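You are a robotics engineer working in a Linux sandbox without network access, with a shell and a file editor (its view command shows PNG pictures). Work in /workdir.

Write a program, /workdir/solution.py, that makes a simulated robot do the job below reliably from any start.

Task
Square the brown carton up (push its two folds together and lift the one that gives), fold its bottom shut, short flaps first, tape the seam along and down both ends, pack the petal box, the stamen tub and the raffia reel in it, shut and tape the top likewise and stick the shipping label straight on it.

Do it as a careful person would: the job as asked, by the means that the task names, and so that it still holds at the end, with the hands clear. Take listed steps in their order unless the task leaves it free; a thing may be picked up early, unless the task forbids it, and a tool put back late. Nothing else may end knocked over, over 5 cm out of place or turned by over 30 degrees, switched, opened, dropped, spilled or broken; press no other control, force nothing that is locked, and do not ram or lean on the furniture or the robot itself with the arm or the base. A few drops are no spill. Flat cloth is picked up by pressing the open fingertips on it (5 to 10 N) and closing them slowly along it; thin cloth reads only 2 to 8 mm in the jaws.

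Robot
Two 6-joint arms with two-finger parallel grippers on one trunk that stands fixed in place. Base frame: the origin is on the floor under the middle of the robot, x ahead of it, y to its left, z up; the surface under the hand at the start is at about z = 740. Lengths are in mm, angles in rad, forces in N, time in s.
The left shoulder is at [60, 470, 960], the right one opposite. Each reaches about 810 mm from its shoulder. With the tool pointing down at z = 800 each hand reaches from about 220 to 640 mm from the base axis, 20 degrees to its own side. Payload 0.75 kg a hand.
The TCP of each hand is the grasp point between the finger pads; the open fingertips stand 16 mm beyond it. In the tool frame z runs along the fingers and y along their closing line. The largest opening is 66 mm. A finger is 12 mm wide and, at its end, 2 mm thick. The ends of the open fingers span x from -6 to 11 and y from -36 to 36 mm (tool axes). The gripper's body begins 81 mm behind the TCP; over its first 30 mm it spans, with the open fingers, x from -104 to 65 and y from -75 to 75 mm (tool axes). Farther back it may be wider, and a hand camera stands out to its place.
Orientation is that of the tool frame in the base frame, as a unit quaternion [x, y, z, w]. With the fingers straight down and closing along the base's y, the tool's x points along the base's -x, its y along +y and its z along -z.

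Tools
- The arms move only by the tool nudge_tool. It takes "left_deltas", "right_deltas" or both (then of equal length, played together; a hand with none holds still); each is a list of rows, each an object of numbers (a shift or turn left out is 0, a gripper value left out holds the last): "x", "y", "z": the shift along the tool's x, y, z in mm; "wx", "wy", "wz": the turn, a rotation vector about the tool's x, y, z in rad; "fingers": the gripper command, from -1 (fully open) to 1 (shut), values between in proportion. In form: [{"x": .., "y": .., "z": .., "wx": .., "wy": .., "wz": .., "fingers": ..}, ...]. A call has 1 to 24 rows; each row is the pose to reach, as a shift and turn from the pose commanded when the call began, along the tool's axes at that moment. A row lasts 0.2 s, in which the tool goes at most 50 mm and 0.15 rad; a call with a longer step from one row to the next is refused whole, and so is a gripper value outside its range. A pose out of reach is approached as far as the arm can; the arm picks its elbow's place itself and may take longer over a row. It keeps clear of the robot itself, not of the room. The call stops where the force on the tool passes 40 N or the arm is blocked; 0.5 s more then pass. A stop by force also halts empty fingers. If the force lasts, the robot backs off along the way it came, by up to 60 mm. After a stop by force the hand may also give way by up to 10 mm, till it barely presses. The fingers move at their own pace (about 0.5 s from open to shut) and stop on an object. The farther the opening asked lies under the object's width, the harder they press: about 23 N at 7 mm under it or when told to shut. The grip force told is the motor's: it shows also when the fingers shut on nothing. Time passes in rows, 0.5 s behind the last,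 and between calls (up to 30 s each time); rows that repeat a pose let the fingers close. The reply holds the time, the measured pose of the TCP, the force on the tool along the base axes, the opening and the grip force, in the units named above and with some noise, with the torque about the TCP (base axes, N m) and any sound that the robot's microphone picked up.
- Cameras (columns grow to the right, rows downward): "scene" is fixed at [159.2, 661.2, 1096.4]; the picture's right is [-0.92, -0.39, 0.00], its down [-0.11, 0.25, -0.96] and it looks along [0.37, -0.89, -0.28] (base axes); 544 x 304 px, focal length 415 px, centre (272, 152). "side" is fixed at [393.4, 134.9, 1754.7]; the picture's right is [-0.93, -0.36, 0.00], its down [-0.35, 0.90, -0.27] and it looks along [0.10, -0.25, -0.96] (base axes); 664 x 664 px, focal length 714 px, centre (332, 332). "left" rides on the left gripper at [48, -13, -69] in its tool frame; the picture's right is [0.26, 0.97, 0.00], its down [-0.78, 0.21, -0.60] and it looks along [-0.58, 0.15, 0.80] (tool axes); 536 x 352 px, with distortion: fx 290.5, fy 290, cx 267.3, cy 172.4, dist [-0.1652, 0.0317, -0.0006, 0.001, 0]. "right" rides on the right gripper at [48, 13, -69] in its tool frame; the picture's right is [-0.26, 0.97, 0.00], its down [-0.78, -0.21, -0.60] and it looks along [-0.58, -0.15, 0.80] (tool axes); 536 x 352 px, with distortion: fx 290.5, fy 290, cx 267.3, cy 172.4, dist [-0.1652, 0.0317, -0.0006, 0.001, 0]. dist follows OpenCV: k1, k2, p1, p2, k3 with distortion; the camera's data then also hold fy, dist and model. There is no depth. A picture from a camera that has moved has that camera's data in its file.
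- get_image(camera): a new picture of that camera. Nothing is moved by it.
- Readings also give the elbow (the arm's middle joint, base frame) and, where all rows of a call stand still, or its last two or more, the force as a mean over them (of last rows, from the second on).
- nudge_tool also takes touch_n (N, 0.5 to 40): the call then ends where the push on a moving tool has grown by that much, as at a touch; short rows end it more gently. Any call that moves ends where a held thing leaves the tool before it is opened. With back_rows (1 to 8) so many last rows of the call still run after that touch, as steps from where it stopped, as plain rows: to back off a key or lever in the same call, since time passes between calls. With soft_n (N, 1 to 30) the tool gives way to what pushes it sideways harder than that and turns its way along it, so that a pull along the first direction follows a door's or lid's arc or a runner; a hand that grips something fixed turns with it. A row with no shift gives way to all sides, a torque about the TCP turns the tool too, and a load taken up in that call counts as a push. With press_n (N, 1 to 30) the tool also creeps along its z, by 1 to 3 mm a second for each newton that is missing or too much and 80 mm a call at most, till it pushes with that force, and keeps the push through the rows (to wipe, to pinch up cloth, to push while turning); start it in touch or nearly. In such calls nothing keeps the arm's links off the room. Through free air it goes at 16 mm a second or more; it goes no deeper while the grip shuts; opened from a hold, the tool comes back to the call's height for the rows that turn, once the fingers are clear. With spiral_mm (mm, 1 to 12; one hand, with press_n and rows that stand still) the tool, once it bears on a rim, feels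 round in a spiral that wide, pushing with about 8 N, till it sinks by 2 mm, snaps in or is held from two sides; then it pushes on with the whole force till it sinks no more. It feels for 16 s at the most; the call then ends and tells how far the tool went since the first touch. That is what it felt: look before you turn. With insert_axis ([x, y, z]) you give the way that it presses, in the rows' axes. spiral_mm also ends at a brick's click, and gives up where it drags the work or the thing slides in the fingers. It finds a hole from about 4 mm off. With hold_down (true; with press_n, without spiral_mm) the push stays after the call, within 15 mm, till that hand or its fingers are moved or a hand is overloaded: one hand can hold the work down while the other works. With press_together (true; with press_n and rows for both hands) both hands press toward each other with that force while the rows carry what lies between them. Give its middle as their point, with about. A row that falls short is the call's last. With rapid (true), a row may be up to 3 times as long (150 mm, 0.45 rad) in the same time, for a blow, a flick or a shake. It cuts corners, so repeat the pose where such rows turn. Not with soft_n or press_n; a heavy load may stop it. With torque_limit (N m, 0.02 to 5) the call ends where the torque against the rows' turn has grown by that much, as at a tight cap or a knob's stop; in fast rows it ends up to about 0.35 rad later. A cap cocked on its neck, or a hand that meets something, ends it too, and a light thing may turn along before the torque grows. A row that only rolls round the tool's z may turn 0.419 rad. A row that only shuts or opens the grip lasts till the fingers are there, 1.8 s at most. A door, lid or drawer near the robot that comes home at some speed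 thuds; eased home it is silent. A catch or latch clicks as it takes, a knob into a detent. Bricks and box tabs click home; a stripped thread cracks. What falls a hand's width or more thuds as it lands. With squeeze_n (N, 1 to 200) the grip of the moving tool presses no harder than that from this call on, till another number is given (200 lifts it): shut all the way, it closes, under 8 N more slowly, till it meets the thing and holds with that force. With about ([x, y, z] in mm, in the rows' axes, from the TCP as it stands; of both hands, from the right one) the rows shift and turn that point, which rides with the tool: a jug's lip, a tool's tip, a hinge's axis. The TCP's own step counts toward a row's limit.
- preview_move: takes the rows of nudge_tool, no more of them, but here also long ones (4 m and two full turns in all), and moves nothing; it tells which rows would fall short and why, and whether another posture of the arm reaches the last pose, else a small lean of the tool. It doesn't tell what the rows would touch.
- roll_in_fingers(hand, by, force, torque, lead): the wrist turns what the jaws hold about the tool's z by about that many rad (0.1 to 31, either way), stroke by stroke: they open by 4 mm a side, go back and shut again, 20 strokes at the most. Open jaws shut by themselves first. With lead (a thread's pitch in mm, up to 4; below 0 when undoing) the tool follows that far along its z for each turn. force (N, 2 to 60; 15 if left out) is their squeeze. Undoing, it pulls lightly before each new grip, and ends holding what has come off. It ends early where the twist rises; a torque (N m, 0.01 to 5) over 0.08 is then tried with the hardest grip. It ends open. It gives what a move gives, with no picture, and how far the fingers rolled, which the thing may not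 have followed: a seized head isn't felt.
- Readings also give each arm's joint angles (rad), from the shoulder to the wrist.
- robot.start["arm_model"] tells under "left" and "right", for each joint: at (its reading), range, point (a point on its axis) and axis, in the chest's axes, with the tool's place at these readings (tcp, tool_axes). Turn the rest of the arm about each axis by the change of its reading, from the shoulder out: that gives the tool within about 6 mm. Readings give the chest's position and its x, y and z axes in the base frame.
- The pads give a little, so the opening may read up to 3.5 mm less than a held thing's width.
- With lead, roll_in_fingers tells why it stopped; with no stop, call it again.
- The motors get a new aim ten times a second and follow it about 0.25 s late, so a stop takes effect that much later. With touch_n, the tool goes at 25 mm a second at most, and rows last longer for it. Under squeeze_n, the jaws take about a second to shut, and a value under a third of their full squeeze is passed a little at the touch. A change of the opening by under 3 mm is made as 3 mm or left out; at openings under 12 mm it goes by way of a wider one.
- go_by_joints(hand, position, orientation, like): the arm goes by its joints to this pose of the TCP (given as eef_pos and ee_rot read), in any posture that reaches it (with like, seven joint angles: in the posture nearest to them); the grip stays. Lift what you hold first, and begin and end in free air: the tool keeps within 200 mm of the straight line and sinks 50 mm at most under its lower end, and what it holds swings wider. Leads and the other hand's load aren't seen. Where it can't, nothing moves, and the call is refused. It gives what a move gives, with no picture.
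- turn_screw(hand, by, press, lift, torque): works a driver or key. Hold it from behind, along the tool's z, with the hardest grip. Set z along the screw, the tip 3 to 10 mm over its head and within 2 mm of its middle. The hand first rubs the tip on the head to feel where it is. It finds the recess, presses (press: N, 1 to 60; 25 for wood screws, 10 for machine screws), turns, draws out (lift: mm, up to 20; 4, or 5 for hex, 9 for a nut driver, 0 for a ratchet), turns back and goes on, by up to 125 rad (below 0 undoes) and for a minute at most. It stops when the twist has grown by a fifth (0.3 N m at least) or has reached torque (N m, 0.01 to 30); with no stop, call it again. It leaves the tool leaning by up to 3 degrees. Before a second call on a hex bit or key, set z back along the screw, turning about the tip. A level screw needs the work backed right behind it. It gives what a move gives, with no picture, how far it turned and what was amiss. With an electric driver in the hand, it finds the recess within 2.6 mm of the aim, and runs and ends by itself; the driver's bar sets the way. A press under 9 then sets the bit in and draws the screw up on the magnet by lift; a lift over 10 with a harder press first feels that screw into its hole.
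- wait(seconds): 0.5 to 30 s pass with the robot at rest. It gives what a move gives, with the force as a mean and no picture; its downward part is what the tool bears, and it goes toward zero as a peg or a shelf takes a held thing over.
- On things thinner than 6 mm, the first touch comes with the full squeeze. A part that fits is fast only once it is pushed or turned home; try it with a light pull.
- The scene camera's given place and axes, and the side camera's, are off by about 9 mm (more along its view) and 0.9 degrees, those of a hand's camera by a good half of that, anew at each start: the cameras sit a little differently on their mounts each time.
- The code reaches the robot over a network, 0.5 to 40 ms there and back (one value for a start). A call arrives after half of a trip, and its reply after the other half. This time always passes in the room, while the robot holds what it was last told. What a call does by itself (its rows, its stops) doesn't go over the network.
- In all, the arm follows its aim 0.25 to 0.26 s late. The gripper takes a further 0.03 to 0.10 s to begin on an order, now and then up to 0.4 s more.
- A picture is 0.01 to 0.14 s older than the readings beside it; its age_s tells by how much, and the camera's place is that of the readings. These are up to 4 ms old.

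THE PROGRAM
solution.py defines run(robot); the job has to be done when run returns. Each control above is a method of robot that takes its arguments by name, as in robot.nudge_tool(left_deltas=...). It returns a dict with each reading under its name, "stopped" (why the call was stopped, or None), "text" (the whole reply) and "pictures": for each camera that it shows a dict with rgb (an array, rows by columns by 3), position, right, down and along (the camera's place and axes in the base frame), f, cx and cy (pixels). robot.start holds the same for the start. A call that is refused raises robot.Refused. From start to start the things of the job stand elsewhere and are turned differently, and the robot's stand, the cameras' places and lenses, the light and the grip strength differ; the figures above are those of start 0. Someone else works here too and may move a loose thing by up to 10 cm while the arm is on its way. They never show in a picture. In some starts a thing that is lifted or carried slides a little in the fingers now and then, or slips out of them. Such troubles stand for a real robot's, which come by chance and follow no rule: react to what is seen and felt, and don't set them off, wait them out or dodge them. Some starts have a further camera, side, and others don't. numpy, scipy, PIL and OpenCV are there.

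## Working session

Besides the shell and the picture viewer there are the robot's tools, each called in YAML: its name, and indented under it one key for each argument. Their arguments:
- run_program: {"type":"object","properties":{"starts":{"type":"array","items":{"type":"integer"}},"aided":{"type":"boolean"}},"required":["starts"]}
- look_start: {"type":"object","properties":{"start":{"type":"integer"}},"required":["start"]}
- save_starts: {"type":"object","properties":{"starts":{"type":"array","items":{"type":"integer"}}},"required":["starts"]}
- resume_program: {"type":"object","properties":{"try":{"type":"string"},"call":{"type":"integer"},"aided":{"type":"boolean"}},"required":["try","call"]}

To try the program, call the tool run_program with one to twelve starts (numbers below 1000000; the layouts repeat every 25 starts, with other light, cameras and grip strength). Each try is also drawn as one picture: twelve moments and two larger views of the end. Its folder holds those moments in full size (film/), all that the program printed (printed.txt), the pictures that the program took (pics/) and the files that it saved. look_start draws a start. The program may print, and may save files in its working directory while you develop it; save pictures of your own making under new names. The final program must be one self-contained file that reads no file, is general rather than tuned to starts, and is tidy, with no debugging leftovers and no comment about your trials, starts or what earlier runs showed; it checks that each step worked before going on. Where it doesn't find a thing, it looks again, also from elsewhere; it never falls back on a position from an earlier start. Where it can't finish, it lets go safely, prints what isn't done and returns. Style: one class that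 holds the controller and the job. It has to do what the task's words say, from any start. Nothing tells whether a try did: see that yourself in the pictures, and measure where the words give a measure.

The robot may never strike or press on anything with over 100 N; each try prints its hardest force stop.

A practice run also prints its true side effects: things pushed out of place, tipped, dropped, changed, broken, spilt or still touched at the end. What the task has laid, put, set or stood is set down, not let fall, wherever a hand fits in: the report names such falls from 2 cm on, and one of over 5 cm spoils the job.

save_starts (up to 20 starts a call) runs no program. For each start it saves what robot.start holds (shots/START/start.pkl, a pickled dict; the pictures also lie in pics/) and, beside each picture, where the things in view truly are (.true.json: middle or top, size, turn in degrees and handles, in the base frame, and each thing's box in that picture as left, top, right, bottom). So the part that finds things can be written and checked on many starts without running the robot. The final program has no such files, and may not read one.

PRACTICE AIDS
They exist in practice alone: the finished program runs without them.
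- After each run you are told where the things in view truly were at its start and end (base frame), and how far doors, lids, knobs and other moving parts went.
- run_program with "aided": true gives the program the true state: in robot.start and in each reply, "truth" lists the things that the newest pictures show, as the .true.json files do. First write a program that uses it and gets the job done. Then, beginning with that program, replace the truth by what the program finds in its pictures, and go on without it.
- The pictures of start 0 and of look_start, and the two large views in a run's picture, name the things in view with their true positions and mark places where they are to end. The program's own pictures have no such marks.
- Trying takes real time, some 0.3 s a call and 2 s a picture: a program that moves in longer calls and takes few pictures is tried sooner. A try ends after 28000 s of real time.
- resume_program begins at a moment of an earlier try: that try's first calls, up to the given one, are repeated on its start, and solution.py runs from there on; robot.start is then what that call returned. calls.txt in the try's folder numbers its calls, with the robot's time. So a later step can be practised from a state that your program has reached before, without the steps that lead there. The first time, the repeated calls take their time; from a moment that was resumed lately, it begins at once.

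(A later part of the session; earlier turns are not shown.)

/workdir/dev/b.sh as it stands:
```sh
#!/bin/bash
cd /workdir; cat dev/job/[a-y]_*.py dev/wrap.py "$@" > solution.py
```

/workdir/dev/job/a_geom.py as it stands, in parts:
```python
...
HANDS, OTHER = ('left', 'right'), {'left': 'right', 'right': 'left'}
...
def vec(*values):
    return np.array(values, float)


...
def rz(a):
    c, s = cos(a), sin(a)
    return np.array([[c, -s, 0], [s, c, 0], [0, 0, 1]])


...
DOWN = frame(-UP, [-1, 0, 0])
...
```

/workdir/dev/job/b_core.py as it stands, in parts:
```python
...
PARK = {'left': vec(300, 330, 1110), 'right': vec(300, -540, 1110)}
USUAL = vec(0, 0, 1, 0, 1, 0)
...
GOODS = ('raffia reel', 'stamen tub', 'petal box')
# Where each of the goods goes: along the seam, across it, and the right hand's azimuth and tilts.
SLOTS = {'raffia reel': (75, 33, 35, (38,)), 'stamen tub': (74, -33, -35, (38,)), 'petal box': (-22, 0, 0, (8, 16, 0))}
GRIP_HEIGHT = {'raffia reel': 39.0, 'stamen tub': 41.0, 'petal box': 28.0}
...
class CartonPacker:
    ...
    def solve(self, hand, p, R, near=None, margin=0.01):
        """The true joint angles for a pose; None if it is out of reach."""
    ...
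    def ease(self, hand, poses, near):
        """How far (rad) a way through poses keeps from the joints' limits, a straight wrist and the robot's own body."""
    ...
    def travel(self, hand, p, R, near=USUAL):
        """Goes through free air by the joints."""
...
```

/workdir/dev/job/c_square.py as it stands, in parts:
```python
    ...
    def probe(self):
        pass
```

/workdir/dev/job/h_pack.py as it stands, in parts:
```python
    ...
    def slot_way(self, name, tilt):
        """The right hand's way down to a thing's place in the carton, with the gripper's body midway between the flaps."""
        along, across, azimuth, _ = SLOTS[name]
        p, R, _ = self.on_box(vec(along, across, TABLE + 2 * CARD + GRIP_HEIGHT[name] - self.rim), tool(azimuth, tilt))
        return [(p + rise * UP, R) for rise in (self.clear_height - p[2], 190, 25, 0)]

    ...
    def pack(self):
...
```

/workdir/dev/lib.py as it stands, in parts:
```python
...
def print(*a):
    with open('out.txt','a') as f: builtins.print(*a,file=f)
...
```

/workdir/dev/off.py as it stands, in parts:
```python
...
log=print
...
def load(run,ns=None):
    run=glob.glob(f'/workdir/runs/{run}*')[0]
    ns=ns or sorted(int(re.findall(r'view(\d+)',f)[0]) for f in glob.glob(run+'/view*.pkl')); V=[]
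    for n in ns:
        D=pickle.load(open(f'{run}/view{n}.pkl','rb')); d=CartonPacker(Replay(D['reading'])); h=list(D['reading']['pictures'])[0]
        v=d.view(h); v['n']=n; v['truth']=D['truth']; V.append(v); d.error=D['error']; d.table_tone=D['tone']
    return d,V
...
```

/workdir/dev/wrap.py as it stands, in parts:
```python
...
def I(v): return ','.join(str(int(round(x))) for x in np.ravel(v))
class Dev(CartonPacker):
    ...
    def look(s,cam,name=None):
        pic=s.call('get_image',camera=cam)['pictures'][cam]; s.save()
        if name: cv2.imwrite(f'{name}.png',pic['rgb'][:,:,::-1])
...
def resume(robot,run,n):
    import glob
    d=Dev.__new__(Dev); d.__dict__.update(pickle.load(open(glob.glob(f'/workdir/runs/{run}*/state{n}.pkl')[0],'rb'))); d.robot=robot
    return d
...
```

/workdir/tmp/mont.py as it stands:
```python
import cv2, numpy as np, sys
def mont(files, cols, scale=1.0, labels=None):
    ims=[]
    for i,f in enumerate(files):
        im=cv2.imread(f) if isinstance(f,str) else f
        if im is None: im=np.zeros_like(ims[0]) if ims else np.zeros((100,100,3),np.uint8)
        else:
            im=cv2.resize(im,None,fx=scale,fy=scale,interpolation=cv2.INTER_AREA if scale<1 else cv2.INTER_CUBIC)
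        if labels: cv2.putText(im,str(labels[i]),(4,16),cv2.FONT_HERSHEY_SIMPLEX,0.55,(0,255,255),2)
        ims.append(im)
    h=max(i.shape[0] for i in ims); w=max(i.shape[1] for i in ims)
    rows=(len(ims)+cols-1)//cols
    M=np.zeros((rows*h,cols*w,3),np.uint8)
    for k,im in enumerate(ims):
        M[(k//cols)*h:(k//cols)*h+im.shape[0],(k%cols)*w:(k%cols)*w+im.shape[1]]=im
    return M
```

```bash
cd /workdir; cat dev/job/e_close.py dev/job/f_tape.py
```

```text
    # ------------------------------------------------------------ folding an end shut

    def on_box(self, place, R, grip=None):
        """A waypoint given in the carton's frame: from the middle of its rim, x along the seam."""
        turn = rz(self.box[2])
        return vec(*self.box[:2], self.rim) + turn @ place, turn @ R, grip

    def bear(self, hand, force):
        """Has the hand's next moves exert a force, given in the carton's frame."""
        self.push[hand] = rz(self.box[2]) @ force

    def hinge(self, hand):
        """The middle of the hinge of the long flap on a hand's side."""
        return -MIRROR[hand] * vec(WIDTH * cos(self.box[3]), WIDTH * sin(self.box[3]) + CARD, 0) / 2

    def square_frame(self, hand):
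        """Sets the carton's frame to where it will be once it has come square behind the wall that a hand holds."""
        before = self.hinge(hand)
        self.box[3] = 90
        self.box[:2] += (rz(self.box[2]) @ (before - self.hinge(hand)))[:2]

    def flap_pinch(self, hand, angle, back=0.0, grip=None):
        """The pose that holds the long flap on a hand's side while it is folded in by an angle."""
        turn, (place, R) = rx(-MIRROR[hand] * angle), self.pinch[hand]
        return self.on_box(self.hinge(hand) + turn @ (place - back * R[:, 2]), turn @ R, grip)

    def take_flap(self, hand, along, height, R):
        """Pinches the long flap on a hand's side."""
        self.pinch[hand] = vec(along, 0, height), R
        angle = self.box[LONG_FLAP[hand]]
        p, R, _ = self.flap_pinch(hand, angle, 65)
        self.travel(hand, p + (self.rim + 190 - p[2]) * UP, R)
        self.settle(2, **{hand: (p, R, jaws(44))})
        self.move(**{hand: self.flap_pinch(hand, angle)}, step=12)
        self.set_grip(hand, SHUT)

    def splay(self, left, right):
        """Bends the long flaps, which both hands hold, so far out that they come to rest at these angles."""
        for angles in ((left / 0.58 - 10, right / 0.58 - 10), (left, right)):
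            self.move(**{hand: self.flap_pinch(hand, angle) for hand, angle in zip(HANDS, angles)}, step=10, turn=5)
        self.box[[LONG_FLAP['left'], LONG_FLAP['right']]] = left, right

    def on_short_flap(self, end, angle, across, R, gap=3.0):
        """Shut fingers on the far (1) or near (-1) short flap; they follow its arc and then go straight down.

        Returns the waypoint and the force that it takes.
        """
        inward, radius = vec(-end * cos(angle), 0, -sin(angle)), min(68, 58 / max(sin(angle), 0.1))
        place = vec(end * (END - radius * sin(angle)), across, radius * cos(angle) - CARD) - (gap + CARD / 2) * inward
        return self.on_box(*by_tip(place, R), SHUT), (1 + max(angle, 0) / 25) * inward

    def press_short_flap(self, hand, end, last, stance):
        """Folds a short flap in with a fingertip; `stance(angle)` tells where across it and with what axes.

        The other hand holds its long flap aside till the short one is past, and then against it, which squares the carton.
        """
        start, other = self.box[SHORT_FLAP[end]], OTHER[hand]

        def guide(angle):
            self.box[LONG_FLAP[other]] = np.interp(angle, (20, 40), (-5, 3))
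            return {other: self.flap_pinch(other, self.box[LONG_FLAP[other]])}

        self.move(**guide(start), step=6)
        (p, R, _), _ = self.on_short_flap(end, start, *stance(start), 30)
        self.travel(hand, p + (self.rim + 170 - p[2]) * UP, R)
        self.settle(2, **{hand: (p, R, SHUT)})
        for angle in np.linspace(last, start + 8, int((last - start) / 15) + 1)[::-1]:
            waypoint, force = self.on_short_flap(end, angle, *stance(angle))
            self.bear(hand, force)
            self.move(**{hand: waypoint}, **guide(angle), step=8)
            self.probe()

    def crease(self, end, across, R):
        """The left hand folds a short flap well in, so that it stays half down."""
        self.press_short_flap('left', end, 102, lambda angle: (across, R))
        self.push['left'] = np.zeros(3)
        way = [self.on_short_flap(end, angle, across, R, gap)[0] for angle, gap in ((75, 3), (50, 3), (35, 15))]
        p, R, _ = way[-1]
        self.move(left=way + [(p - 70 * R[:, 2] + 70 * UP, R)], step=20)
        self.anchor('left')
        self.box[SHORT_FLAP[end]] = 48

    def hold_far_flap(self):
        """The right hand draws the far short flap over and keeps it down."""
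        def stance(angle):
            share = np.clip((angle - 10) / 50, 0, 1)
            return 18 * share - 30, tool(90, 30 - 25 * share)

        self.press_short_flap('right', 1, 96, stance)

    def astride(self, y, z, roll, finger, opening=66.0):
        """The left hand astride its long flap from the near end, by its inner (-1) or outer (1) fingertip."""
        R = tool(-5, 63, roll)
        place = vec(-74, y, z) + (finger + 1) / 2 * opening * R[0, 1] * vec(1, 0, 0)
        return self.on_box(*by_tip(place, R, finger * (opening / 2 + 1)), jaws(opening))

    def fold_left_flap(self):
        """The left hand's inner finger keeps the near flap down till the outer one has leaned the long flap over it."""
        self.set_grip('left', OPEN)
        for station, force in (((40, 56, 0, -1), (0, 0)), ((36, 25, 0, -1), (0, 3)), ((33, 1, 0, -1), (0, 5)), ((32, -2, 35, -1), (2, 5)),
                               ((26, -2, 62, -1), (4, 6)), ((42, 44, 45, 1), (5, 5)), ((31, 26, 20, 1), (4, 6)),
                               ((30, 10, -4, 1), (1, 9)), ((30, 6, -12, 1), (0, 12))):
            self.bear('left', -vec(0, *force))
            self.move(left=self.astride(*station), step=8, turn=5)
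            self.probe()
        self.bear('left', -16 * UP)
        self.move(left=[self.astride(30, 6, -12, 1, opening) for opening in (55, 44, 33, 22, 11, 0)]
                  + [self.astride(28, 6, 3, -1, opening) for opening in (0, 11, 22, 33, 44, 55, 66, 66)]
                  + [self.astride(32, 6, -20, -1)], turn=5)
        self.probe()
        self.back_off('right', 0, None, 150)

    def fold_right_flap(self):
        """The right hand pushes its long flap over, against the left hand's outer finger behind the other wall."""
        R = tool(90, 40)

        def at(angle, gap=3.0):
            return self.on_box(*by_tip(vec(-42, -SIDE, 0) + rx(-angle) @ vec(0, -CARD / 2 - gap, 68 - angle / 10), R), SHUT)

        start = self.box[LONG_FLAP['right']]
        p, axes, _ = at(start, 25)
        self.move(right=(p + (self.rim + 150 - p[2]) * UP, axes))
        self.settle(2, right=at(start, 25))
        for angle, force in ((15, 2), (40, 3), (65, 6), (82, 9), (90, 13)):
            self.bear('right', force * vec(0, cos(angle), -sin(angle)))
            self.move(right=at(angle), step=8)
            self.probe()

    def span_seam(self):
        """The left hand opens across the seam and holds both long flaps down."""
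        self.bear('left', -14 * UP)
        self.move(left=[self.astride(28, 6, 4, -1, opening) for opening in (66, 55, 44, 33, 22, 11, 0, 0)]
                  + [self.astride(30, 6, -8, 1, opening) for opening in (0, 11, 22, 33, 44, 56, 56)], turn=5)
        self.probe()
        self.bear('left', -24 * UP)
        self.move(left=self.astride(29, 6, 0, 1, 56), turn=4)
        self.back_off('right', 0, None, 150)
        self.box[4:] = 90

    def prepare_bottom(self):
        """Creases the short flap at the blunt corner, which keeps the tube square from then on."""
        self.find_box('left')
        self.note_pinch('right')
        self.square_frame('right')
        self.crease(1, -66, tool(230, 58))
        self.box[3] = 80
        self.find_box('left')
        self.note_pinch('right')
        self.probe()
        self.carry_box('right', *self.work, SEAM)
        self.find_box('left')
        self.note_pinch('right')
        self.probe()

    def fold_shut(self):
        """Folds the short flaps and then the long ones; the left hand ends holding the seam down."""
        self.square_frame('right')
        self.crease(-1, -58, tool(-35, 48))
        self.find_box('left')
        self.probe()
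        self.take_flap('left', -88, 62, tool(0, 62))
        self.box[LONG_FLAP['right']] = -3
        self.back_off('right', 70, jaws(30), 60)
        self.square_frame('left')
        self.hold_far_flap()
        self.fold_left_flap()
        self.fold_right_flap()
        self.span_seam()
        self.probe()

    # ------------------------------------------------------------ taping

    def find_gun(self):
        target = placed([-90, 0, 30], *self.gun)
        views = [self.look_from('right', target + place, target) for place in (vec(-90, 0, 300), vec(-90, -90, 230))]
        self.gun = self.measure(views, 'gun', lambda at: placed(GUN, *at), self.gun, (30, 30, 10))
        if self.gun_home is None or np.linalg.norm(self.gun - self.gun_home) > 25:
            self.gun_home = self.gun

    def gun_grip(self, pitch=0.0, rise=0.0):
        """The right hand's pose at the handle of the gun where it lies."""
        return placed(GUN_GRIP + rise * UP, *self.gun), rz(self.gun[2]) @ ry(pitch) @ GUN_IN_HAND.T

    @staticmethod
    def held_gun(points, hold):
        """Points of the gun from the TCP, in the gun's nominal axes; `hold` tells how far it has slid and pivoted."""
        return (points - GUN_GRIP) @ ry(hold[3]).T + hold[:3]

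    def roller_at(self, x, z, lean, y=0.0):
        """The right hand's pose that has the roller at a place on the carton, the handle leaning toward its near end.

        The gun is canted a little, which keeps the handle's end resting on the hand.
        """
        axes = rx(10) @ frame([0, -1, 0], [sin(lean), 0, -cos(lean)])
        return self.on_box(vec(x, y, z) - axes @ self.held_gun(ROLLER, self.hold), axes @ GUN_IN_HAND.T)

    def carry_way(self):
        """The way of the gun from its place on the table to over the carton."""
        def hanging(place, share, pitch):
            return place, rz(self.gun[2] + share * (self.box[2] - 90 - self.gun[2])) @ ry(pitch) @ GUN_IN_HAND.T

        return [self.gun_grip(24, 90), self.gun_grip(38, 190), hanging(vec(440, -490, 1010), 0.45, 50),
                hanging(vec(460, -450, self.rim + 160), 0.9, 68), self.roller_at(100, 45, 12, -130)]

    def take_gun(self):
        self.find_gun()
        p, R = self.gun_grip(22)
        self.travel('right', p + 110 * UP, R)
        self.settle(1.5, right=(p + 45 * UP, R, OPEN))
        self.move(right=(p, R), step=15)
        self.set_grip('right', SHUT)
        self.hold = vec(13, 0, 0, 0)
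        self.push['right'] = GUN_WEIGHT * UP
        self.move(right=self.carry_way(), step=30)

    def sight_gun(self):
        """Measures with the left camera how the gun has settled in the jaws."""
        p, R = self.pose('right')
        hold = self.measure([self.view('left')], 'gun', lambda at: p + self.held_gun(GUN, at) @ (R @ GUN_IN_HAND).T, self.hold, (6, 3, 4, 3))
        self.hold = self.hold if hold is None else hold

    def roll_to(self, x, z, lean, step):
        """Moves the roller along the seam, making up for how far the arm trails to one side."""
        trail = (self.aim['right'][0] - self.pose('right')[0]) @ rz(self.box[2])[:, 1]
        self.move(right=self.roller_at(x, z, lean, 2 + np.clip(trail, -8, 8)), step=step)
        return self.heard('rip')

    def tape_seam(self):
        """Rolls the tape on from the middle of the seam to its far end; tells how often it was heard to run."""
        top, runs = CARD / 2 + ROLLER_RADIUS + 2, 0
        self.settle(2, right=self.roller_at(-12, top + 14, 12))
        self.sight_gun()
        self.gprobe()
        self.settle(2, right=self.roller_at(-12, top + 8, 12, 2))
        self.push['right'] = (GUN_WEIGHT - 9) * UP
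        for x in range(-12, 121, 11):
            runs += self.roll_to(x, top, 12, 6)
            if x in (-12, 32, 98):
                self.sight_gun()
                self.gprobe()
        self.push['right'] = GUN_WEIGHT * UP
        return runs

    def tape_wall(self):
        """Hooks the roller over the far end and draws it against the wall, harder and harder as the gun gives way."""
        wall, depth, runs = END + CARD / 2 + ROLLER_RADIUS, 17, 0
        self.move(right=self.roller_at(wall + 8, 22, 18), step=12)
        self.settle(2, right=self.roller_at(wall + 8, -6, 18, 2))
        widest = self.opening('right') + 3.5
        for z, lean in ((-6, 18), (-25, 12), (-44, 5)):
            for _ in range(5):
                depth += 8 * (self.opening('right') < widest)
                if self.roll_to(wall - depth, z, lean, 10):
                    runs += 1
                    break
            self.gprobe()
        self.move(right=[self.roller_at(wall + 5, -40, 8), self.roller_at(wall + 5, 45, 12, -40)], step=15)
        return runs

    def return_gun(self):
        self.gun = self.gun_home - self.hold[0] * rz(self.gun_home[2])[:, 0]
        self.move(right=self.carry_way()[::-1], step=30)
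        self.push['right'] = np.zeros(3)
        self.move(right=self.gun_grip(22, 2), step=12)
        self.back_off('right', 0, OPEN, 120)

    def shove(self, normal, turn, place):
        """Shut fingertips push two opposite walls round and toward a place; the left one's faces `normal`."""
        half, lever = (END, 50) if abs(wrap(normal - self.box[2], 180)) < 45 else (SIDE, 70)

        def tips(gap, z):
            angle = normal + self.box[2] - start[2]
            out = rz(angle) @ vec(half + CARD / 2 + gap, lever * np.sign(turn), 0)
            axes = {'left': tool(angle / 4 - 86, 45), 'right': tool(53 + angle / 5.5, 40)}
            return {hand: (*by_tip(vec(*self.box[:2], self.rim + z) - MIRROR[hand] * out, axes[hand]), SHUT) for hand in HANDS}

        start = self.box[:3].copy()
        for hand, pose in tips(30, 90).items():
            self.travel(hand, *pose[:2])
        self.move(**tips(24, 25))
        self.settle(2, **tips(16, -25))
        way = []
        for share in np.linspace(0, 1, 9):
            self.box[:3] = start + share * np.r_[place - start[:2], turn]
            way.append(tips(1, -25))
        way += [tips(20, -25), tips(40, 100)]
        self.move(**{hand: [poses[hand] for poses in way] for hand in HANDS}, step=12)
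        self.anchor(*HANDS)
        self.probe()
        self.travel('left', PARK['left'], DOWN)
        self.find_box('right')

    def turn_round(self):
        """Turns the shut carton end for end on the table."""
        self.box[2] -= 180
        for _ in range(7):
            if self.box[2] > SEAM - 5:
                return
            normal = 30 + (self.box[2] - 30) % 90
            self.shove(normal, min(SEAM - self.box[2], 145 - normal), self.work)
        raise RuntimeError('the carton does not turn round')

    def hold_seam(self):
        """The left hand presses on the near end of the seam."""
        p, R, grip = self.astride(29, 6, 0, 1, 56)
        self.travel('left', p + 80 * UP, R)
        self.settle(2, left=(p + 20 * UP, R, grip))
        self.bear('left', -24 * UP)
        self.move(left=(p, R), step=8)

    def tape(self):
        """Tapes the seam from its middle and down the far end, turns the carton round and does the other half."""
        for half in range(2):
            if half:
                self.back_off('left', 30, None, 90)
                self.turn_round()
                self.hold_seam()
            self.take_gun()
            log('RUNS', self.tape_seam(), self.tape_wall())
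            self.return_gun()
        self.back_off('left', 30, None, 90)
```

```bash
cd /workdir; cat dev/job/g_flip.py dev/job/h_pack.py; for f in dev/f1.py dev/f2.py dev/f3.py dev/f4.py dev/f5.py tmp/o4.py dev/mock.py dev/v.py; do echo "## $f"; cat $f; done
```

```text
    # ------------------------------------------------------------ turning the carton over

    def clamp(self, x, height, roll, tilt, gap):
        """Both hands' open fingertips on the long walls, rolled about the line between them."""
        half = SIDE + CARD / 2 + gap + 6 * cos(tilt)
        return {hand: self.on_box(*by_tip(vec(x, -MIRROR[hand] * half, TABLE + height - self.rim), ry(roll) @ tool(90 * MIRROR[hand], tilt)), jaws(50))
                for hand in HANDS}

    def both(self, way, **options):
        return self.move(**{hand: [poses[hand] for poses in way] for hand in HANDS}, **options)

    def quarter_turn(self, start, lifted, end):
        """Lifts the carton between the pads' ends, which grip only while level, rolls it a quarter and sets it down."""
        self.settle(1.5, **self.clamp(*start, 90, 90, 7))
        self.move(**self.clamp(*start, 90, 90, 0), step=4)
        for hand in HANDS:
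            self.bear(hand, vec(0, 15 * MIRROR[hand], 0))
        self.move(**self.clamp(*start, 90, 90, -1))
        self.both([self.clamp(*lifted, roll, 90, -1) for roll in (90, 60, 30, 0)] + [self.clamp(end[0], end[1] + 15, 0, 84, -1)], step=12, turn=6)
        self.probe()
        self.move(**self.clamp(*end, 0, 84, -1), step=4)
        self.probe()
        self.push = {hand: np.zeros(3) for hand in HANDS}
        self.move(**self.clamp(*end, 0, 84, 12), step=8)
        self.anchor(*HANDS)

    def turn_over(self):
        """Turns the carton onto its end wall and from there onto its bottom, midway between the goods and the gun."""
        self.shove(self.box[2] + 90, 4 - self.box[2], vec(self.work[0], np.clip(self.gun[1] + 300, -200, -140)))
        for hand, pose in self.clamp(0, 290, 90, 90, 50).items():
            self.travel(hand, *pose[:2], vec(0, 0, 1, 2, 1, -1))
        self.move(**self.clamp(0, 160, 90, 90, 25))
        self.quarter_turn((0, 145), (-10, 215), (-35, 123))
        self.both([self.clamp(-20, 160, 0, 90, 16), self.clamp(0, 160, 90, 90, 16)])
        self.quarter_turn((0, 156), (-20, 200), (-32, 78))
        self.both([self.clamp(-32, 130, 0, 70, 30), self.clamp(-32, 270, 0, 50, 60)], step=20)
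        self.anchor(*HANDS)
        self.rim = TABLE + 2 * HINGE[0] + CARD / 2
        self.box[3:] = 180 - self.box[3], 0, 0, 0, 0

    # ------------------------------------------------------------ packing

    def slot_way(self, name, tilt):
        """The right hand's way down to a thing's place in the carton, with the gripper's body midway between the flaps."""
        along, across, azimuth, _ = SLOTS[name]
        p, R, _ = self.on_box(vec(along, across, TABLE + 2 * CARD + GRIP_HEIGHT[name] - self.rim), tool(azimuth, tilt))
        return [(p + rise * UP, R) for rise in (self.clear_height - p[2], 190, 25, 0)]

    def stow(self, name):
        """The right hand sets a thing into the carton; tells whether it did."""
        grip = self.pick('right', name, SLOTS[name][3])
        if grip is None:
            return False
        high, before, _ = self.grip_way('right', name, self.things[name], *grip)
        self.move(right=[(before[0] + 25 * UP, before[1]), high], step=25)
        way = self.slot_way(name, grip[1])
        if self.holds('right'):
            self.travel('right', *way[0])
            self.settle(1.5, right=way[1])
        if not self.holds('right'):
            self.back_off('right', 0, OPEN, 40)
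            return False
        self.move(right=way[2], step=15)
        self.probe()
        self.set_down('right', *way[3])
        self.probe()
        self.move(right=way[2::-1], step=20)
        self.anchor('right')
        return True

    def plan_packing(self):
        """The next of the goods, and the left hand's plan to bring it if the right one can't get at any."""
        def worth(name, at):
            return self.best_grip('right', name, at, SLOTS[name][3])[0]

        direct = max((worth(name, self.things[name]), name) for name in self.loose)
        if direct[0] > 0.55:
            return direct[1], None
        near = self.box[:2] + (0, 190)
        good, name, *plan = max((plan[0], name, *plan[1:]) for name in self.loose
                                for plan in [self.plan_shift(name, near, lambda at: worth(name, at) if at[1] < 170 else 0)])
        if max(good, direct[0]) <= 0:
            raise RuntimeError('the goods are out of reach')
        return (name, plan) if good > direct[0] + 0.15 or direct[0] <= 0 else (direct[1], None)

    def pack(self):
        for _ in range(14):
            self.travel('right', PARK['right'], DOWN)
            for name in self.loose:
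                if not self.find('left', name):
                    raise RuntimeError(f'the {name} is not to be found')
            name, plan = self.plan_packing()
            if plan:
                self.shift(name, *plan)
                continue
            self.travel('left', PARK['left'], DOWN)
            self.find_box('right')
            if self.stow(name):
                self.loose.remove(name)
            if not self.loose:
                return
        raise RuntimeError('the goods could not be packed')
## dev/f1.py
def main(robot):
    d=Dev(robot); t=time.process_time(); x,doubt,hits,misses=d.calibrate(); d.save()
    for h in HANDS: log(h,I(d.error[h][:6]*1e3),'|',I(d.error[h][6:9]),'|',I(d.error[h][9:12]),'|',I(d.error[h][12:]*1e3))
    log(x[30:],d.truth['brown carton']['centre'],d.truth['brown carton']['yaw']+90,hits,misses,doubt[30:],'n',d.n,'cpu',time.process_time()-t)
## dev/f2.py
def main(robot):
    d=resume(robot,'050_start9',55); d.lying=vec(435.2,-33.2,-13.7,2); Dev.cams=('scene',)
    d.square(); d.probe()
## dev/f3.py
def main(robot):
    d=resume(robot,'050_start9',55); first=True; rng=np.random.default_rng(0); d.look('scene')
    for k in range(44):
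        zl,zr,tl,tr,N,ac=rng.uniform([1.5,6,30,22,16,0],[4.5,12,48,40,29,20])
        t=d.truth['brown carton back wall']; yaw=heading(t['axis'])+180; left=rz(yaw)[:,1]; w0=180-t['now']
        c=vec(t['centre'][0]+2.2,t['centre'][1]+2.8,740)+left*170
        def H(back,rise=0,lift=0): return dict(left=d.fold_pose('left',c+left*(120+back)+UP*(zl+rise),yaw,tl,ac),right=d.fold_pose('right',c-left*(290+back)+UP*(zr+rise+lift),yaw,tr,0))
        if first:
            for h,p in H(10,170).items(): d.travel(h,*p[:2])
            d.move(**H(10,30)); first=False
        d.move(**H(10,6),step=10); d.settle(1.2,**H(3))
        def state():
            P={h:(d.pose(h)[0]+d.pose(h)[1]@vec(0,0,16)-c)@rz(yaw) for h in HANDS}; P['left'][2]-=6*abs(d.pose('left')[1][2,0]); return P,(d.force('left')-d.force('right'))@left/2
        f=0
        def go(lift):
            d.push={h:MIRROR[h]*left*f for h in HANDS}; d.move(**H(0,0,lift),step=5)
        for i,lift in enumerate((0,0,0,0,6,12,19)):
            f=min(f+min((N-state()[1])*0.7,9),36); go(lift)
            if i==1: P0,_=state()
        P,F=state(); d.look('scene'); w=180-d.truth['brown carton back wall']['now']
        log(f"{'OK ' if w>4 else '-- '} zl {P0['left'][2]:.1f} zr {P0['right'][2]:.1f} tl {tl:.0f} tr {tr:.0f} ac {ac:.0f} N {F:.0f} | zl {P['left'][2]:.1f} D {np.linalg.norm(P['left']-P['right']):.1f} w {w0:.1f} {w:.1f}")
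        go(3); f=0; d.push={h:np.zeros(3) for h in HANDS}; d.move(**H(12,1),step=5); d.anchor(*HANDS); d.look('scene')
## dev/f4.py
def main(robot):
    d=resume(robot,'095_start9',362); d.gun_home=vec(589.2,-468.6,9)
    d.turn_round(); d.hold_seam(); d.take_gun(); log('RUNS',d.tape_seam(),d.tape_wall()); d.return_gun(); d.back_off('left',30,None,90)
    d.probe(); d.find_gun()
    c=vec(*d.box[:2],d.rim); d.look_from('right',c+rz(d.box[2])@(200,-160,120),c); d.look_from('right',c+rz(d.box[2])@(-60,-60,260),c)
## dev/f5.py
def main(robot):
    d=resume(robot,'096_start9',471); d.box[4:]=90; d.gun=d.gun-(0,60,0)
    d.turn_over(); d.probe(); d.travel('left',PARK['left'],DOWN); d.find_box('right'); d.probe()
    for pl,t in (((300,120,1080),(450,200,760)),((320,330,1080),(450,260,760)),((420,220,1000),(560,300,815)),((500,330,960),(560,308,815)),((380,300,930),(442,235,770))):
        d.look_from('left',vec(*pl),vec(*t))
## tmp/o4.py
exec(open('/workdir/dev/off.py').read())
import time
L=pickle.load(open('/workdir/tmp/layouts.pkl','rb'))
d,V=load('101'); d.error={h:np.zeros(15) for h in HANDS}
for k in range(25):
    T=L[k]; xc,yc=T['brown carton']['centre'][:2]; d.middle=vec(xc,yc); d.loose=list(GOODS)
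    d.things={n:vec(*T[n]['centre'][:2],wrap(T[n]['yaw'],180)) for n in GOODS}; d.things['label']=vec(*T['shipping label']['centre'][:2],T['shipping label']['yaw']+90)
    d.rim=843.3; d.box=vec(np.clip(xc-20,410,490)-8,np.clip(yc-100,-200,-140),1,90,0,0,0,0); o=f'{k}'; t=time.time()
    try:
      for _ in range(8):
        if not d.loose: break
        name,plan=d.plan_packing()
        if plan: o+=' | %s L%.1f t%d->%s'%(name[0],d.best_grip('left',name,d.things[name],plan[1:])[0],plan[1],I(plan[0])); d.things[name]=plan[0]
        else: o+=' %s R%.1f'%(name[0],d.best_grip('right',name,d.things[name],SLOTS[name][3])[0]); d.loose.remove(name)
    except RuntimeError as e: o+=str(e)
    o+=' | slots '+' '.join('%.2f'%d.ease('right',d.slot_way(n,SLOTS[n][3][0]),USUAL) for n in GOODS)
    print(o,'%.0fs'%(time.time()-t))
## dev/mock.py
"""kinematic dry run of solution.py: mock.py run call"""
import sys,os,pickle,glob,runpy,traceback,numpy as np
G=runpy.run_path('/workdir/solution.py'); globals().update({k:G[k] for k in('forward','inverse','droop','HANDS','rotmat','Rotation','vec')})
class Mock:
    class Refused(Exception): pass
    def __init__(s,st):
        s.r=dict(st['reading']); s.start=s.r; s.cmd=dict(st['command'])
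        s.q={h:np.delete(np.array(s.r[h+'_joint angles']),2) for h in HANDS}
    def reply(s):
        r=dict(s.r); r.update(stopped=None,text='',pictures={})
        for h in HANDS:
            q=inverse(h,*s.cmd[h],s.q[h])
            if q is not None: s.q[h]=q+droop(h,q,np.zeros(3))
            r[h+'_joint angles']=np.insert(s.q[h],2,0).tolist()
        return r
    def nudge_tool(s,**kw):
        for h in HANDS:
            p,R=s.cmd[h]
            for o in kw.get(h+'_deltas') or []:
                s.cmd[h]=(p+R@vec(*[o.get(k,0) for k in 'xyz']),R@rotmat([o.get(k,0) for k in('wx','wy','wz')]))
                q=inverse(h,*s.cmd[h],s.q[h]); s.q[h]=s.q[h] if q is None else q
        return s.reply()
    def go_by_joints(s,hand,position,orientation,like=None):
        s.cmd[hand]=(vec(*position),Rotation.from_quat(orientation).as_matrix()); s.q[hand]=np.delete(vec(*like),2); return s.reply()
    def wait(s,seconds): return s.reply()
    def get_image(s,camera):
        p=dict(pickle.load(open('/workdir/shots/9/start.pkl','rb'))['pictures'][camera]); return dict(text='',stopped=None,pictures={camera:p})
st=pickle.load(open(glob.glob(f'/workdir/runs/{sys.argv[1]}*/state{sys.argv[2]}.pkl')[0],'rb'))
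G['Dev'].fit=lambda s,v,c,sc,g,sp,r:(np.asarray(g,float),np.zeros(len(g)),999,0)
G['Dev'].measure=lambda s,v,c,m,g,sp,*a,**k:np.asarray(g,float)
os.makedirs('/tmp/mock',exist_ok=True); os.chdir('/tmp/mock'); open('out.txt','w').close()
G['run'](Mock(st)); o=open('out.txt').read()
print(o if os.environ.get('V') else o[o.index('TRACE'):] if 'TRACE' in o else 'mock ok')
## dev/v.py
#!/usr/bin/env python3
"""v.py [run] pattern cols scale : montage of saved pictures of the last run"""
import sys,glob,os,re; sys.path.insert(0,'/workdir/tmp')
from mont import *
a=sys.argv[1:]
run=a.pop(0) if a[0].startswith('runs/') else sorted(glob.glob('/workdir/runs/*'),key=os.path.getmtime)[-1]
fs=[]
for pat in a[0].split(','):
    fs+=sorted(glob.glob(f'{run}/{pat}.png'),key=lambda f:[int(x) if x.isdigit() else x for x in re.split(r'(\d+)',f)])
g=float(a[3]) if len(a)>3 else 0.75
ims=[(255*(cv2.imread(f)/255.)**g).astype(np.uint8) for f in fs]
ims=[cv2.resize(i,None,fx=352/i.shape[0],fy=352/i.shape[0],interpolation=cv2.INTER_AREA) if i.shape[0]>400 and len(set(j.shape for j in ims))>1 else i for i in ims]
cv2.imwrite('/workdir/tmp/a.png',mont(ims,int(a[1]),float(a[2]),[os.path.basename(f)[:-4] for f in fs]))
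print(run,len(fs))

if os.path.exists(run+'/out.txt') and not os.environ.get('Q'): print(open(run+'/out.txt').read())
```

```bash
cd /workdir; cat dev/off.py; cat > tmp/o5.py <<'E'
exec(open('/workdir/dev/off.py').read())
d,V=load('101'); d.error={h:np.zeros(15) for h in HANDS}; d.rim=843.3
for bx,by in ((402,-200),(402,-140),(482,-200),(482,-140)):
    d.box=vec(bx,by,1,90,0,0,0,0)
    for slot in ((75,33,35,38),(75,33,55,38),(70,33,40,30),(74,-33,-35,38),(-72,32,145,38),(-72,-32,-145,38),(-60,32,130,30)):
        SLOTS['raffia reel']=(*slot[:3],(slot[3],)); way=d.slot_way('raffia reel',slot[3])
        qs=[d.solve('right',*w,USUAL) for w in way]
        print(bx,by,slot,'%.2f'%d.ease('right',way,USUAL),[None if q is None else I(np.degrees(q[[2,3,4]])) for q in qs])
E
bash dev/b.sh dev/f5.py; python3 tmp/o5.py
```

```text
"""offline helpers: loads the job code and the views that a run saved"""
import glob,re,sys,os
exec(''.join(open(f).read() for f in sorted(glob.glob('/workdir/dev/job/[a-y]_*.py'))+['/workdir/dev/wrap.py']),globals())
log=print
class Replay:
    def __init__(s,r): s.start=r
    def get_image(s,camera): return s.start
def load(run,ns=None):
    run=glob.glob(f'/workdir/runs/{run}*')[0]
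    ns=ns or sorted(int(re.findall(r'view(\d+)',f)[0]) for f in glob.glob(run+'/view*.pkl')); V=[]
    for n in ns:
        D=pickle.load(open(f'{run}/view{n}.pkl','rb')); d=CartonPacker(Replay(D['reading'])); h=list(D['reading']['pictures'])[0]
        v=d.view(h); v['n']=n; v['truth']=D['truth']; V.append(v); d.error=D['error']; d.table_tone=D['tone']
    return d,V
def picture(v):
    g=np.exp(np.stack([v['tone'][...,1],0*v['light'],v['tone'][...,0]],-1)); g=g/g.mean(2,keepdims=True)*(v['light'][...,None]+4)-4
    return (255*np.clip(g/255,0,1)**0.8).astype(np.uint8)
def overlay(d,v,solids,colour=None,cam=None,zoom=1):
    im=cv2.resize(picture(v),None,fx=zoom,fy=zoom); cam=cam or d.camera(v); m=outline(cam,solids)
    if not len(m): return im
    px=locate(cam,solids,m); o=find_edges(d.shows(v,colour),d.clear(v,colour),px,m[:,3:],3) if colour else np.zeros(len(m))
    for p,k in zip(px,o): cv2.circle(im,tuple(np.round(((p+.5)*zoom-.5)*16).astype(int)),16,(0,255,0) if abs(k)<1.5 else (0,0,255),-1,shift=4)
    return im
sys.path.insert(0,'/workdir/tmp'); from mont import mont
402 -200 (75, 33, 35, 38) 0.00 ['94,0,40', '101,0,30', '110,-2,3', '110,13,-1']
402 -200 (75, 33, 55, 38) 0.28 ['92,22,46', '99,26,37', '108,66,17', '108,77,16']
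402 -200 (70, 33, 40, 30) 0.22 ['87,4,52', '94,4,43', '105,10,16', '105,13,13']
402 -200 (74, -33, -35, 38) 0.56 ['82,-38,76', '89,-40,69', '98,-51,51', '98,-53,49']
402 -200 (-72, 32, 145, 38) 0.50 ['82,35,98', '89,34,90', '99,37,69', '99,38,67']
402 -200 (-72, -32, -145, 38) -1.00 [None, None, None, None]
402 -200 (-60, 32, 130, 30) 0.65 ['86,30,87', '94,30,79', '105,36,56', '105,38,54']
402 -140 (75, 33, 35, 38) 0.11 ['84,-6,43', '91,-7,34', '101,-27,9', '100,-40,6']
402 -140 (75, 33, 55, 38) 0.23 ['83,16,46', '90,19,37', '99,49,15', '99,60,13']
402 -140 (70, 33, 40, 30) 0.30 ['76,0,56', '84,0,46', '95,-1,21', '95,-1,17']
402 -140 (74, -33, -35, 38) 0.45 ['68,-38,83', '75,-39,76', '85,-46,58', '85,-47,56']
402 -140 (-72, 32, 145, 38) 0.48 ['71,36,97', '79,36,90', '89,39,70', '89,39,68']
402 -140 (-72, -32, -145, 38) -1.00 [None, '60,6,121', '72,6,98', '72,6,95']
402 -140 (-60, 32, 130, 30) 0.57 ['76,30,87', '84,31,79', '95,36,57', '95,38,55']
482 -200 (75, 33, 35, 38) 0.17 ['76,5,46', '83,6,37', '92,16,13', '92,21,10']
482 -200 (75, 33, 55, 38) 0.41 ['71,23,54', '79,26,45', '89,47,26', '88,52,24']
482 -200 (70, 33, 40, 30) 0.40 ['66,6,60', '75,7,50', '86,13,26', '87,14,23']
482 -200 (74, -33, -35, 38) 0.41 ['61,-37,78', '69,-38,71', '80,-47,53', '80,-48,51']
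482 -200 (-72, 32, 145, 38) 0.32 ['58,34,108', '67,33,100', '77,33,80', '77,34,78']
482 -200 (-72, -32, -145, 38) -1.00 [None, None, None, None]
482 -200 (-60, 32, 130, 30) 0.49 ['65,29,96', '73,29,88', '85,32,67', '86,33,64']
482 -140 (75, 33, 35, 38) 0.25 ['64,0,50', '72,0,41', '82,-1,17', '82,-1,14']
482 -140 (75, 33, 55, 38) 0.40 ['60,18,55', '69,21,46', '79,36,26', '79,40,23']
482 -140 (70, 33, 40, 30) 0.40 ['53,3,65', '63,3,55', '76,5,30', '76,6,28']
482 -140 (74, -33, -35, 38) 0.29 ['41,-37,88', '53,-38,79', '66,-43,62', '65,-44,60']
482 -140 (-72, 32, 145, 38) 0.28 ['42,37,110', '54,35,101', '66,35,82', '66,35,80']
482 -140 (-72, -32, -145, 38) -1.00 [None, None, None, None]
482 -140 (-60, 32, 130, 30) 0.40 ['52,30,98', '62,30,89', '75,32,68', '75,33,66']
```

```bash
cd /workdir; sed -i "s/'raffia reel': (75, 33, 35, (38,)), 'stamen tub': (74, -33, -35, (38,))/'raffia reel': (75, 33, 48, (33,)), 'stamen tub': (74, -33, -42, (34,))/" dev/job/b_core.py
cat > dev/f6.py <<'E'
def old(d):
    d.middle=vec(435,-33); d.loose=list(GOODS); d.clear_height=1030.; d.gun_home=vec(589.2,-468.6,9)
    d.things={'petal box':vec(319,286,74),'stamen tub':vec(453,343,0),'raffia reel':vec(442,235,0),'label':vec(560,308,-28)}
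def goods(d):
    d.look('side'); log(*[f"{n[:5]} {I((vec(*d.truth[n]['centre'])-vec(*d.box[:2],740))@rz(d.box[2]))} y{d.truth[n]['yaw']:.0f} t{d.truth[n]['tilt']}" for n in GOODS])
def main(robot):
    d=resume(robot,'101_start9',530); old(d)
    d.pack(); d.travel('right',PARK['right'],DOWN); d.probe(); goods(d)
E
bash dev/b.sh dev/f6.py; python3 tmp/o4.py 2>&1 | awk '{print}' | cut -c1-200 | head -30
```

```text
0 | s L1.0 t15->434,-10,0 s R0.9 | p L0.7 t45->434,-10,0 p R0.8 | r L0.7 t15->474,10,0 r R0.8 | slots 0.40 0.38 0.58 2s
1 r R0.7 | s L1.0 t15->392,-10,0 s R1.0 | p L1.0 t15->392,-10,0 p R1.0 | slots 0.22 0.55 0.64 0s
2 p R1.0 r R1.0 | s L1.0 t15->415,-10,0 s R1.0 | slots 0.23 0.54 0.65 0s
3 | s L1.0 t30->475,-30,0 s R0.7 | r L1.0 t30->475,-30,0 r R0.6 | p L0.8 t30->455,-10,0 p R0.6 | slots 0.40 0.38 0.58 2s
4 | s L1.0 t15->441,-10,0 s R0.8 | r L1.0 t15->441,-10,0 r R0.8 | p L1.0 t30->421,-10,0 p R0.9 | slots 0.33 0.45 0.63 1s
5 r R0.6 | s L1.0 t15->394,-30,0 s R0.8 | p L1.0 t30->414,-10,0 p R0.9 | slots 0.23 0.54 0.64 0s
6 p R0.9 | s L1.0 t15->419,-10,0 s R1.0 | r L0.5 t15->459,-10,0 r R0.7 | slots 0.37 0.40 0.60 1s
7 r R1.0 | s L1.0 t15->438,-10,0 s R0.9 | p L1.0 t30->418,-10,0 p R0.9 | slots 0.28 0.49 0.68 0s
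8 p R0.9 r R0.9 | s L1.0 t15->395,-10,0 s R1.0 | slots 0.22 0.55 0.64 0s
9 | s L1.0 t15->353,50,0 s R0.8 | r L1.0 t15->353,50,0 r R0.8 | p L1.0 t15->353,70,30 p R0.7 | slots 0.26 0.43 0.62 3s
10 | s L1.0 t15->445,-10,0 s R0.8 | r L1.0 t15->465,10,0 r R0.8 | p L1.0 t30->425,-10,0 p R0.9 | slots 0.34 0.44 0.63 1s
11 | s L1.0 t15->436,90,0 s R0.5 | r L1.0 t15->436,90,0 r R0.5 | p L1.0 t15->436,50,30 p R0.2 | slots 0.41 0.19 0.49 4s
12 | s L1.0 t15->436,30,0 s R0.9 | r L1.0 t15->436,30,0 r R0.9 | p L1.0 t15->396,10,0 p R0.8 | slots 0.33 0.42 0.61 2s
13 | s L1.0 t15->444,-10,0 s R0.8 | r L1.0 t15->444,30,0 r R0.8 | p L1.0 t15->404,30,30 p R0.8 | slots 0.34 0.42 0.61 2s
14 | s L1.0 t15->427,-10,0 s R0.9 | r L1.0 t15->427,-10,0 r R0.9 | p L0.9 t-20->407,-10,0 p R1.0 | slots 0.26 0.51 0.66 1s
15 | s L1.0 t15->460,10,0 s R0.9 | r L1.0 t15->460,10,0 r R0.9 | p L0.8 t30->420,-10,0 p R0.9 | slots 0.38 0.40 0.60 2s
16 r R1.0 | s L0.9 t15->403,-10,0 s R1.0 | p L1.0 t15->383,-30,-30 p R1.0 | slots 0.22 0.55 0.64 0s
17 | s L1.0 t15->467,10,0 s R0.9 | r L1.0 t15->467,10,0 r R0.8 | p L1.0 t30->427,-10,0 p R0.8 | slots 0.39 0.39 0.58 1s
18 | s L1.0 t15->408,-10,0 s R1.0 | p L1.0 t30->408,-10,0 p R1.0 | r L0.3 t15->408,-10,0 r R1.0 | slots 0.22 0.55 0.64 1s
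19 r R0.7 p R1.0 | s L1.0 t15->405,-10,0 s R1.0 | slots 0.22 0.55 0.64 0s
20 | p L1.0 t30->409,-10,0 p R1.0 | s L1.0 t15->449,10,0 s R1.0 | r L0.9 t30->469,10,0 r R0.8 | slots 0.35 0.43 0.62 1s
21 p R0.8 r R0.6 | s L1.0 t15->432,-10,0 s R0.9 | slots 0.27 0.50 0.67 0s
22 | s L1.0 t15->355,50,0 s R0.8 | r L1.0 t15->355,50,0 r R0.8 | p L1.0 t15->355,70,30 p R0.6 | slots 0.26 0.42 0.62 2s
23 r R0.8 | s L1.0 t30->471,10,0 s R0.8 | p L0.7 t30->451,-10,0 p R0.6 | slots 0.40 0.38 0.58 1s
24 | s L1.0 t15->415,-10,0 s R1.0 | r L1.0 t15->415,-10,0 r R1.0 | p L1.0 t30->415,-10,0 p R0.9 | slots 0.23 0.54 0.65 1s
```

resume_program:
  try: "101_start9"
  call: 530
  aided: true

```text
start 9: the program ran to its end; ended at 854 s after 269 calls; force stops 0; side effects: none; picture: runs/102_start9/film.png
truly, at the start (base frame, mm): brown carton middle [433.0, -36.0, 742.0], turned -104.0 degrees; petal box middle [319.0, 286.0, 760.0], turned -106.0 degrees; brown carton inside top [390.0, -25.0, 828.0], turned -104.0 degrees; stamen tub middle [453.0, 343.0, 769.0], turned -90.0 degrees; raffia reel middle [442.0, 235.0, 765.0], turned -84.0 degrees; shipping label middle [560.0, 308.0, 815.0], turned -118.0 degrees; brown carton left bottom flap middle [354.0, 19.0, 749.0], turned to 0.0 degrees (shut 90.0, open 0.0); brown carton front bottom flap middle [342.0, -14.0, 742.0], turned to 0.0 degrees (shut 90.0, open 0.0); brown carton left wall middle [441.0, -2.0, 749.0], turned to 2.0 degrees (shut 90.0, open 0.0); brown carton back bottom flap middle [302.0, -179.0, 752.0], turned to 0.0 degrees (shut 90.0, open 0.0); brown carton back wall middle [393.0, -201.0, 752.0], turned to 178.0 degrees (shut 90.0, open 0.0); brown carton left top flap middle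 [529.0, -23.0, 749.0], turned to 0.0 degrees (shut 90.0, open 0.0); brown carton front top flap middle [524.0, -58.0, 742.0], turned to 0.0 degrees (shut 90.0, open 0.0); brown carton back top flap middle [484.0, -223.0, 752.0], turned to 0.0 degrees (shut 90.0, open 0.0); label feeder middle [583.0, 296.0, 777.0], turned -118.0 degrees; carton leaflet middle [776.0, -47.0, 873.0], turned -77.0 degrees
truly, at the end (base frame, mm): brown carton middle [417.0, -279.0, 792.0], turned -174.0 degrees; petal box middle [384.0, -195.0, 767.0], turned -174.0 degrees; brown carton inside top [407.0, -193.0, 748.0], turned -174.0 degrees; stamen tub middle [485.0, -225.0, 776.0], turned -121.0 degrees; raffia reel middle [476.0, -150.0, 773.0], turned -45.0 degrees; shipping label middle [560.0, 308.0, 815.0], turned -118.0 degrees; brown carton front top flap middle [417.0, -279.0, 886.0], turned to 0.3 degrees (shut 90.0, open 0.0); brown carton right top flap middle [283.0, -207.0, 882.0], turned to 0.4 degrees (shut 90.0, open 0.0); red tape gun middle [547.0, -496.0, 769.0], turned 9.0 degrees; label feeder middle [583.0, 296.0, 777.0], turned -118.0 degrees
truly, parts that move: brown carton left bottom flap turns from 90 (shut) to 0 (open) degrees: 0 at the start, 0 to 90 on the way, 89.8 at the end; brown carton front bottom flap turns from 90 (shut) to 0 (open) degrees: 0 at the start, 0 to 90.3 on the way, 90.1 at the end; brown carton left wall turns from 90 (shut) to 0 (open) degrees: 2 at the start, 2 to 87.8 on the way, 87.8 at the end; brown carton back bottom flap turns from 90 (shut) to 0 (open) degrees: 0 at the start, 0 to 90.3 on the way, 90 at the end; brown carton back wall turns from 90 (shut) to 0 (open) degrees: 178 at the start, 92.2 to 178 on the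 way, 92.2 at the end; brown carton left top flap turns from 90 (shut) to 0 (open) degrees: 0 at the start, -0.2 to 0.2 on the way, 0.2 at the end; brown carton front top flap turns from 90 (shut) to 0 (open) degrees: 0 at the start, 0 to 0.3 on the way, 0.3 at the end; brown carton back top flap turns from 90 (shut) to 0 (open) degrees: 0 at the start, 0 to 0.6 on the way, 0.5 at the end
```

```bash
cd /workdir; python3 dev/v.py 'p*' 6 0.4 | cut -c1-170 | grep -v "seen\|spot" 
```

```text
/workdir/runs/102_start9 16
 pick left stamen tub [447.6 346.5   4.6] 1 -37.67385918554909 15
[559] l p=451,343,805 e=-2,-2,-1 F=-1,1,-5 w=48.7 r p=299,-539,1110 e=-1,1,0 F=3,-1,0 w  B ? ? ? ? T 0 ? ? 0 (417,-279,792 -174 90)
  lags [-0.8  0.8 -0.8  3.5]
[569] l p=394,10,782 e=-1,0,-1 F=1,-4,-2 r p=299,-539,1110 e=-1,1,0 F=2,0,0 w 88 B 90 90 90 90 T ? 0 0 0 (417,-279,792 -174 90)
 pick right stamen tub [390.3  13.8   5.6] 0.92 -4.320086151878513 34
[610] l p=299,331,1115 e=-1,1,5 F=2,0,0 r p=391,15,799 e=1,0,-7 F=4,11,-4 w=48.4 w 88 B 90 90 90 90 T ? 0 0 0 (417,-279,792 -174 90)
[617] l p=299,331,1116 e=-1,1,6 F=1,0,-1 r p=485,-212,818 e=1,2,5 F=2,1,2 w=48.4 w 88 B 90 90 90 90 T 0 0 0 0 (417,-279,792 -174 90)
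  lags [-1.  -1.4  0.6  5.5]
[626] l p=299,332,1117 e=-1,2,7 F=1,0,0 r p=484,-215,790 e=-1,-1,0 F=4,4,-4 w 88 B 90 90 90 90 T 0 0 0 0 (417,-279,792 -174 90)
 pick left raffia reel [438.1 239.1  -1.5] 1 -11.418192546975096 15
[655] l p=438,239,805 e=1,-1,1 F=0,0,-4 w=46.7 r p=297,-539,1110 e=-3,1,0 F=2,0,1 w 88 B ? 90 90 ? T 0 0 0 0 (417,-279,792 -174 90)
  lags [0.8 0.9 1.9 3.3 7.6]
[668] l p=414,-10,781 e=0,0,0 F=2,-5,-2 r p=297,-540,1111 e=-3,0,1 F=2,-1,0 w 88 B 90 90 90 90 T ? 0 0 0 (417,-279,792 -174 90)
 pick right raffia reel [413.7  -9.3   4. ] 0.97 -7.517248001917714 33
[702] l p=300,330,1115 e=0,0,5 F=1,0,0 r p=413,-11,795 e=-3,-1,-9 F=4,8,-5 w=46.4 w 88 B 90 90 90 90 T ? 0 0 0 (417,-279,792 -174 90)
[711] l p=300,331,1116 e=0,1,6 F=1,-1,0 r p=478,-147,815 e=1,1,3 F=2,1,2 w=46.4 w 88 B 90 90 90 90 T 0 0 0 0 (417,-279,792 -174 90)
  lags [1.7 5.  7.5]
[719] l p=300,331,1116 e=0,1,6 F=2,-1,0 r p=477,-147,795 e=-1,0,1 F=2,2,-2 w 88 B 90 90 90 90 T 0 0 0 0 (417,-279,792 -174 90)
 pick left petal box [314.7 287.5  74.3] 1 254.3466728127185 15
[743] l p=312,290,792 e=-4,1,-1 F=-1,0,-6 w=49.9 r p=297,-541,1110 e=-3,-1,0 F=3,-1,0 w 88 B ? 90 ? ? T 0 0 ? 0 (417,-279,792 -174 90)
  lags [0.4 0.5 1.7 0.7 5.4]
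[754] l p=396,8,768 e=-1,0,0 F=-3,3,-1 r p=297,-540,1110 e=-3,0,0 F=2,0,0 w 88 B 90 90 90 90 T ? 0 0 0 (417,-279,792 -174 90)
 pick right petal box [394.4   5.6  59.9] 0.71 59.91597781434152 8
[781] l p=298,332,1111 e=-2,2,1 F=3,-2,1 r p=394,4,783 e=-3,-1,-10 F=0,-1,-5 w=49.9 w 88 B 90 90 90 90 T ? 0 0 0 (417,-279,792 -174 90)
[787] l p=298,332,1111 e=-2,2,1 F=1,0,0 r p=385,-190,802 e=0,1,2 F=1,1,3 w=49.9 w 88 B 90 90 90 90 T 0 0 0 0 (417,-279,792 -174 90)
  lags [-0.  -0.7  0.5  3.9]
[795] l p=298,332,1111 e=-2,2,1 F=1,-1,0 r p=385,-191,778 e=0,0,0 F=3,4,-3 w 88 B 90 90 90 90 T 0 0 0 0 (417,-279,792 -174 90)
[798] l p=298,332,1111 e=-2,2,1 F=2,-1,0 r p=300,-540,1111 e=0,0,1 F=6,-1,3 w 88 B 90 90 90 90 T 0 0 0 0 (417,-279,792 -174 90)
raffi 73,31,33 y-45 t0 stame 74,-44,36 y-121 t0 petal -23,-4,27 y-174 t0
```

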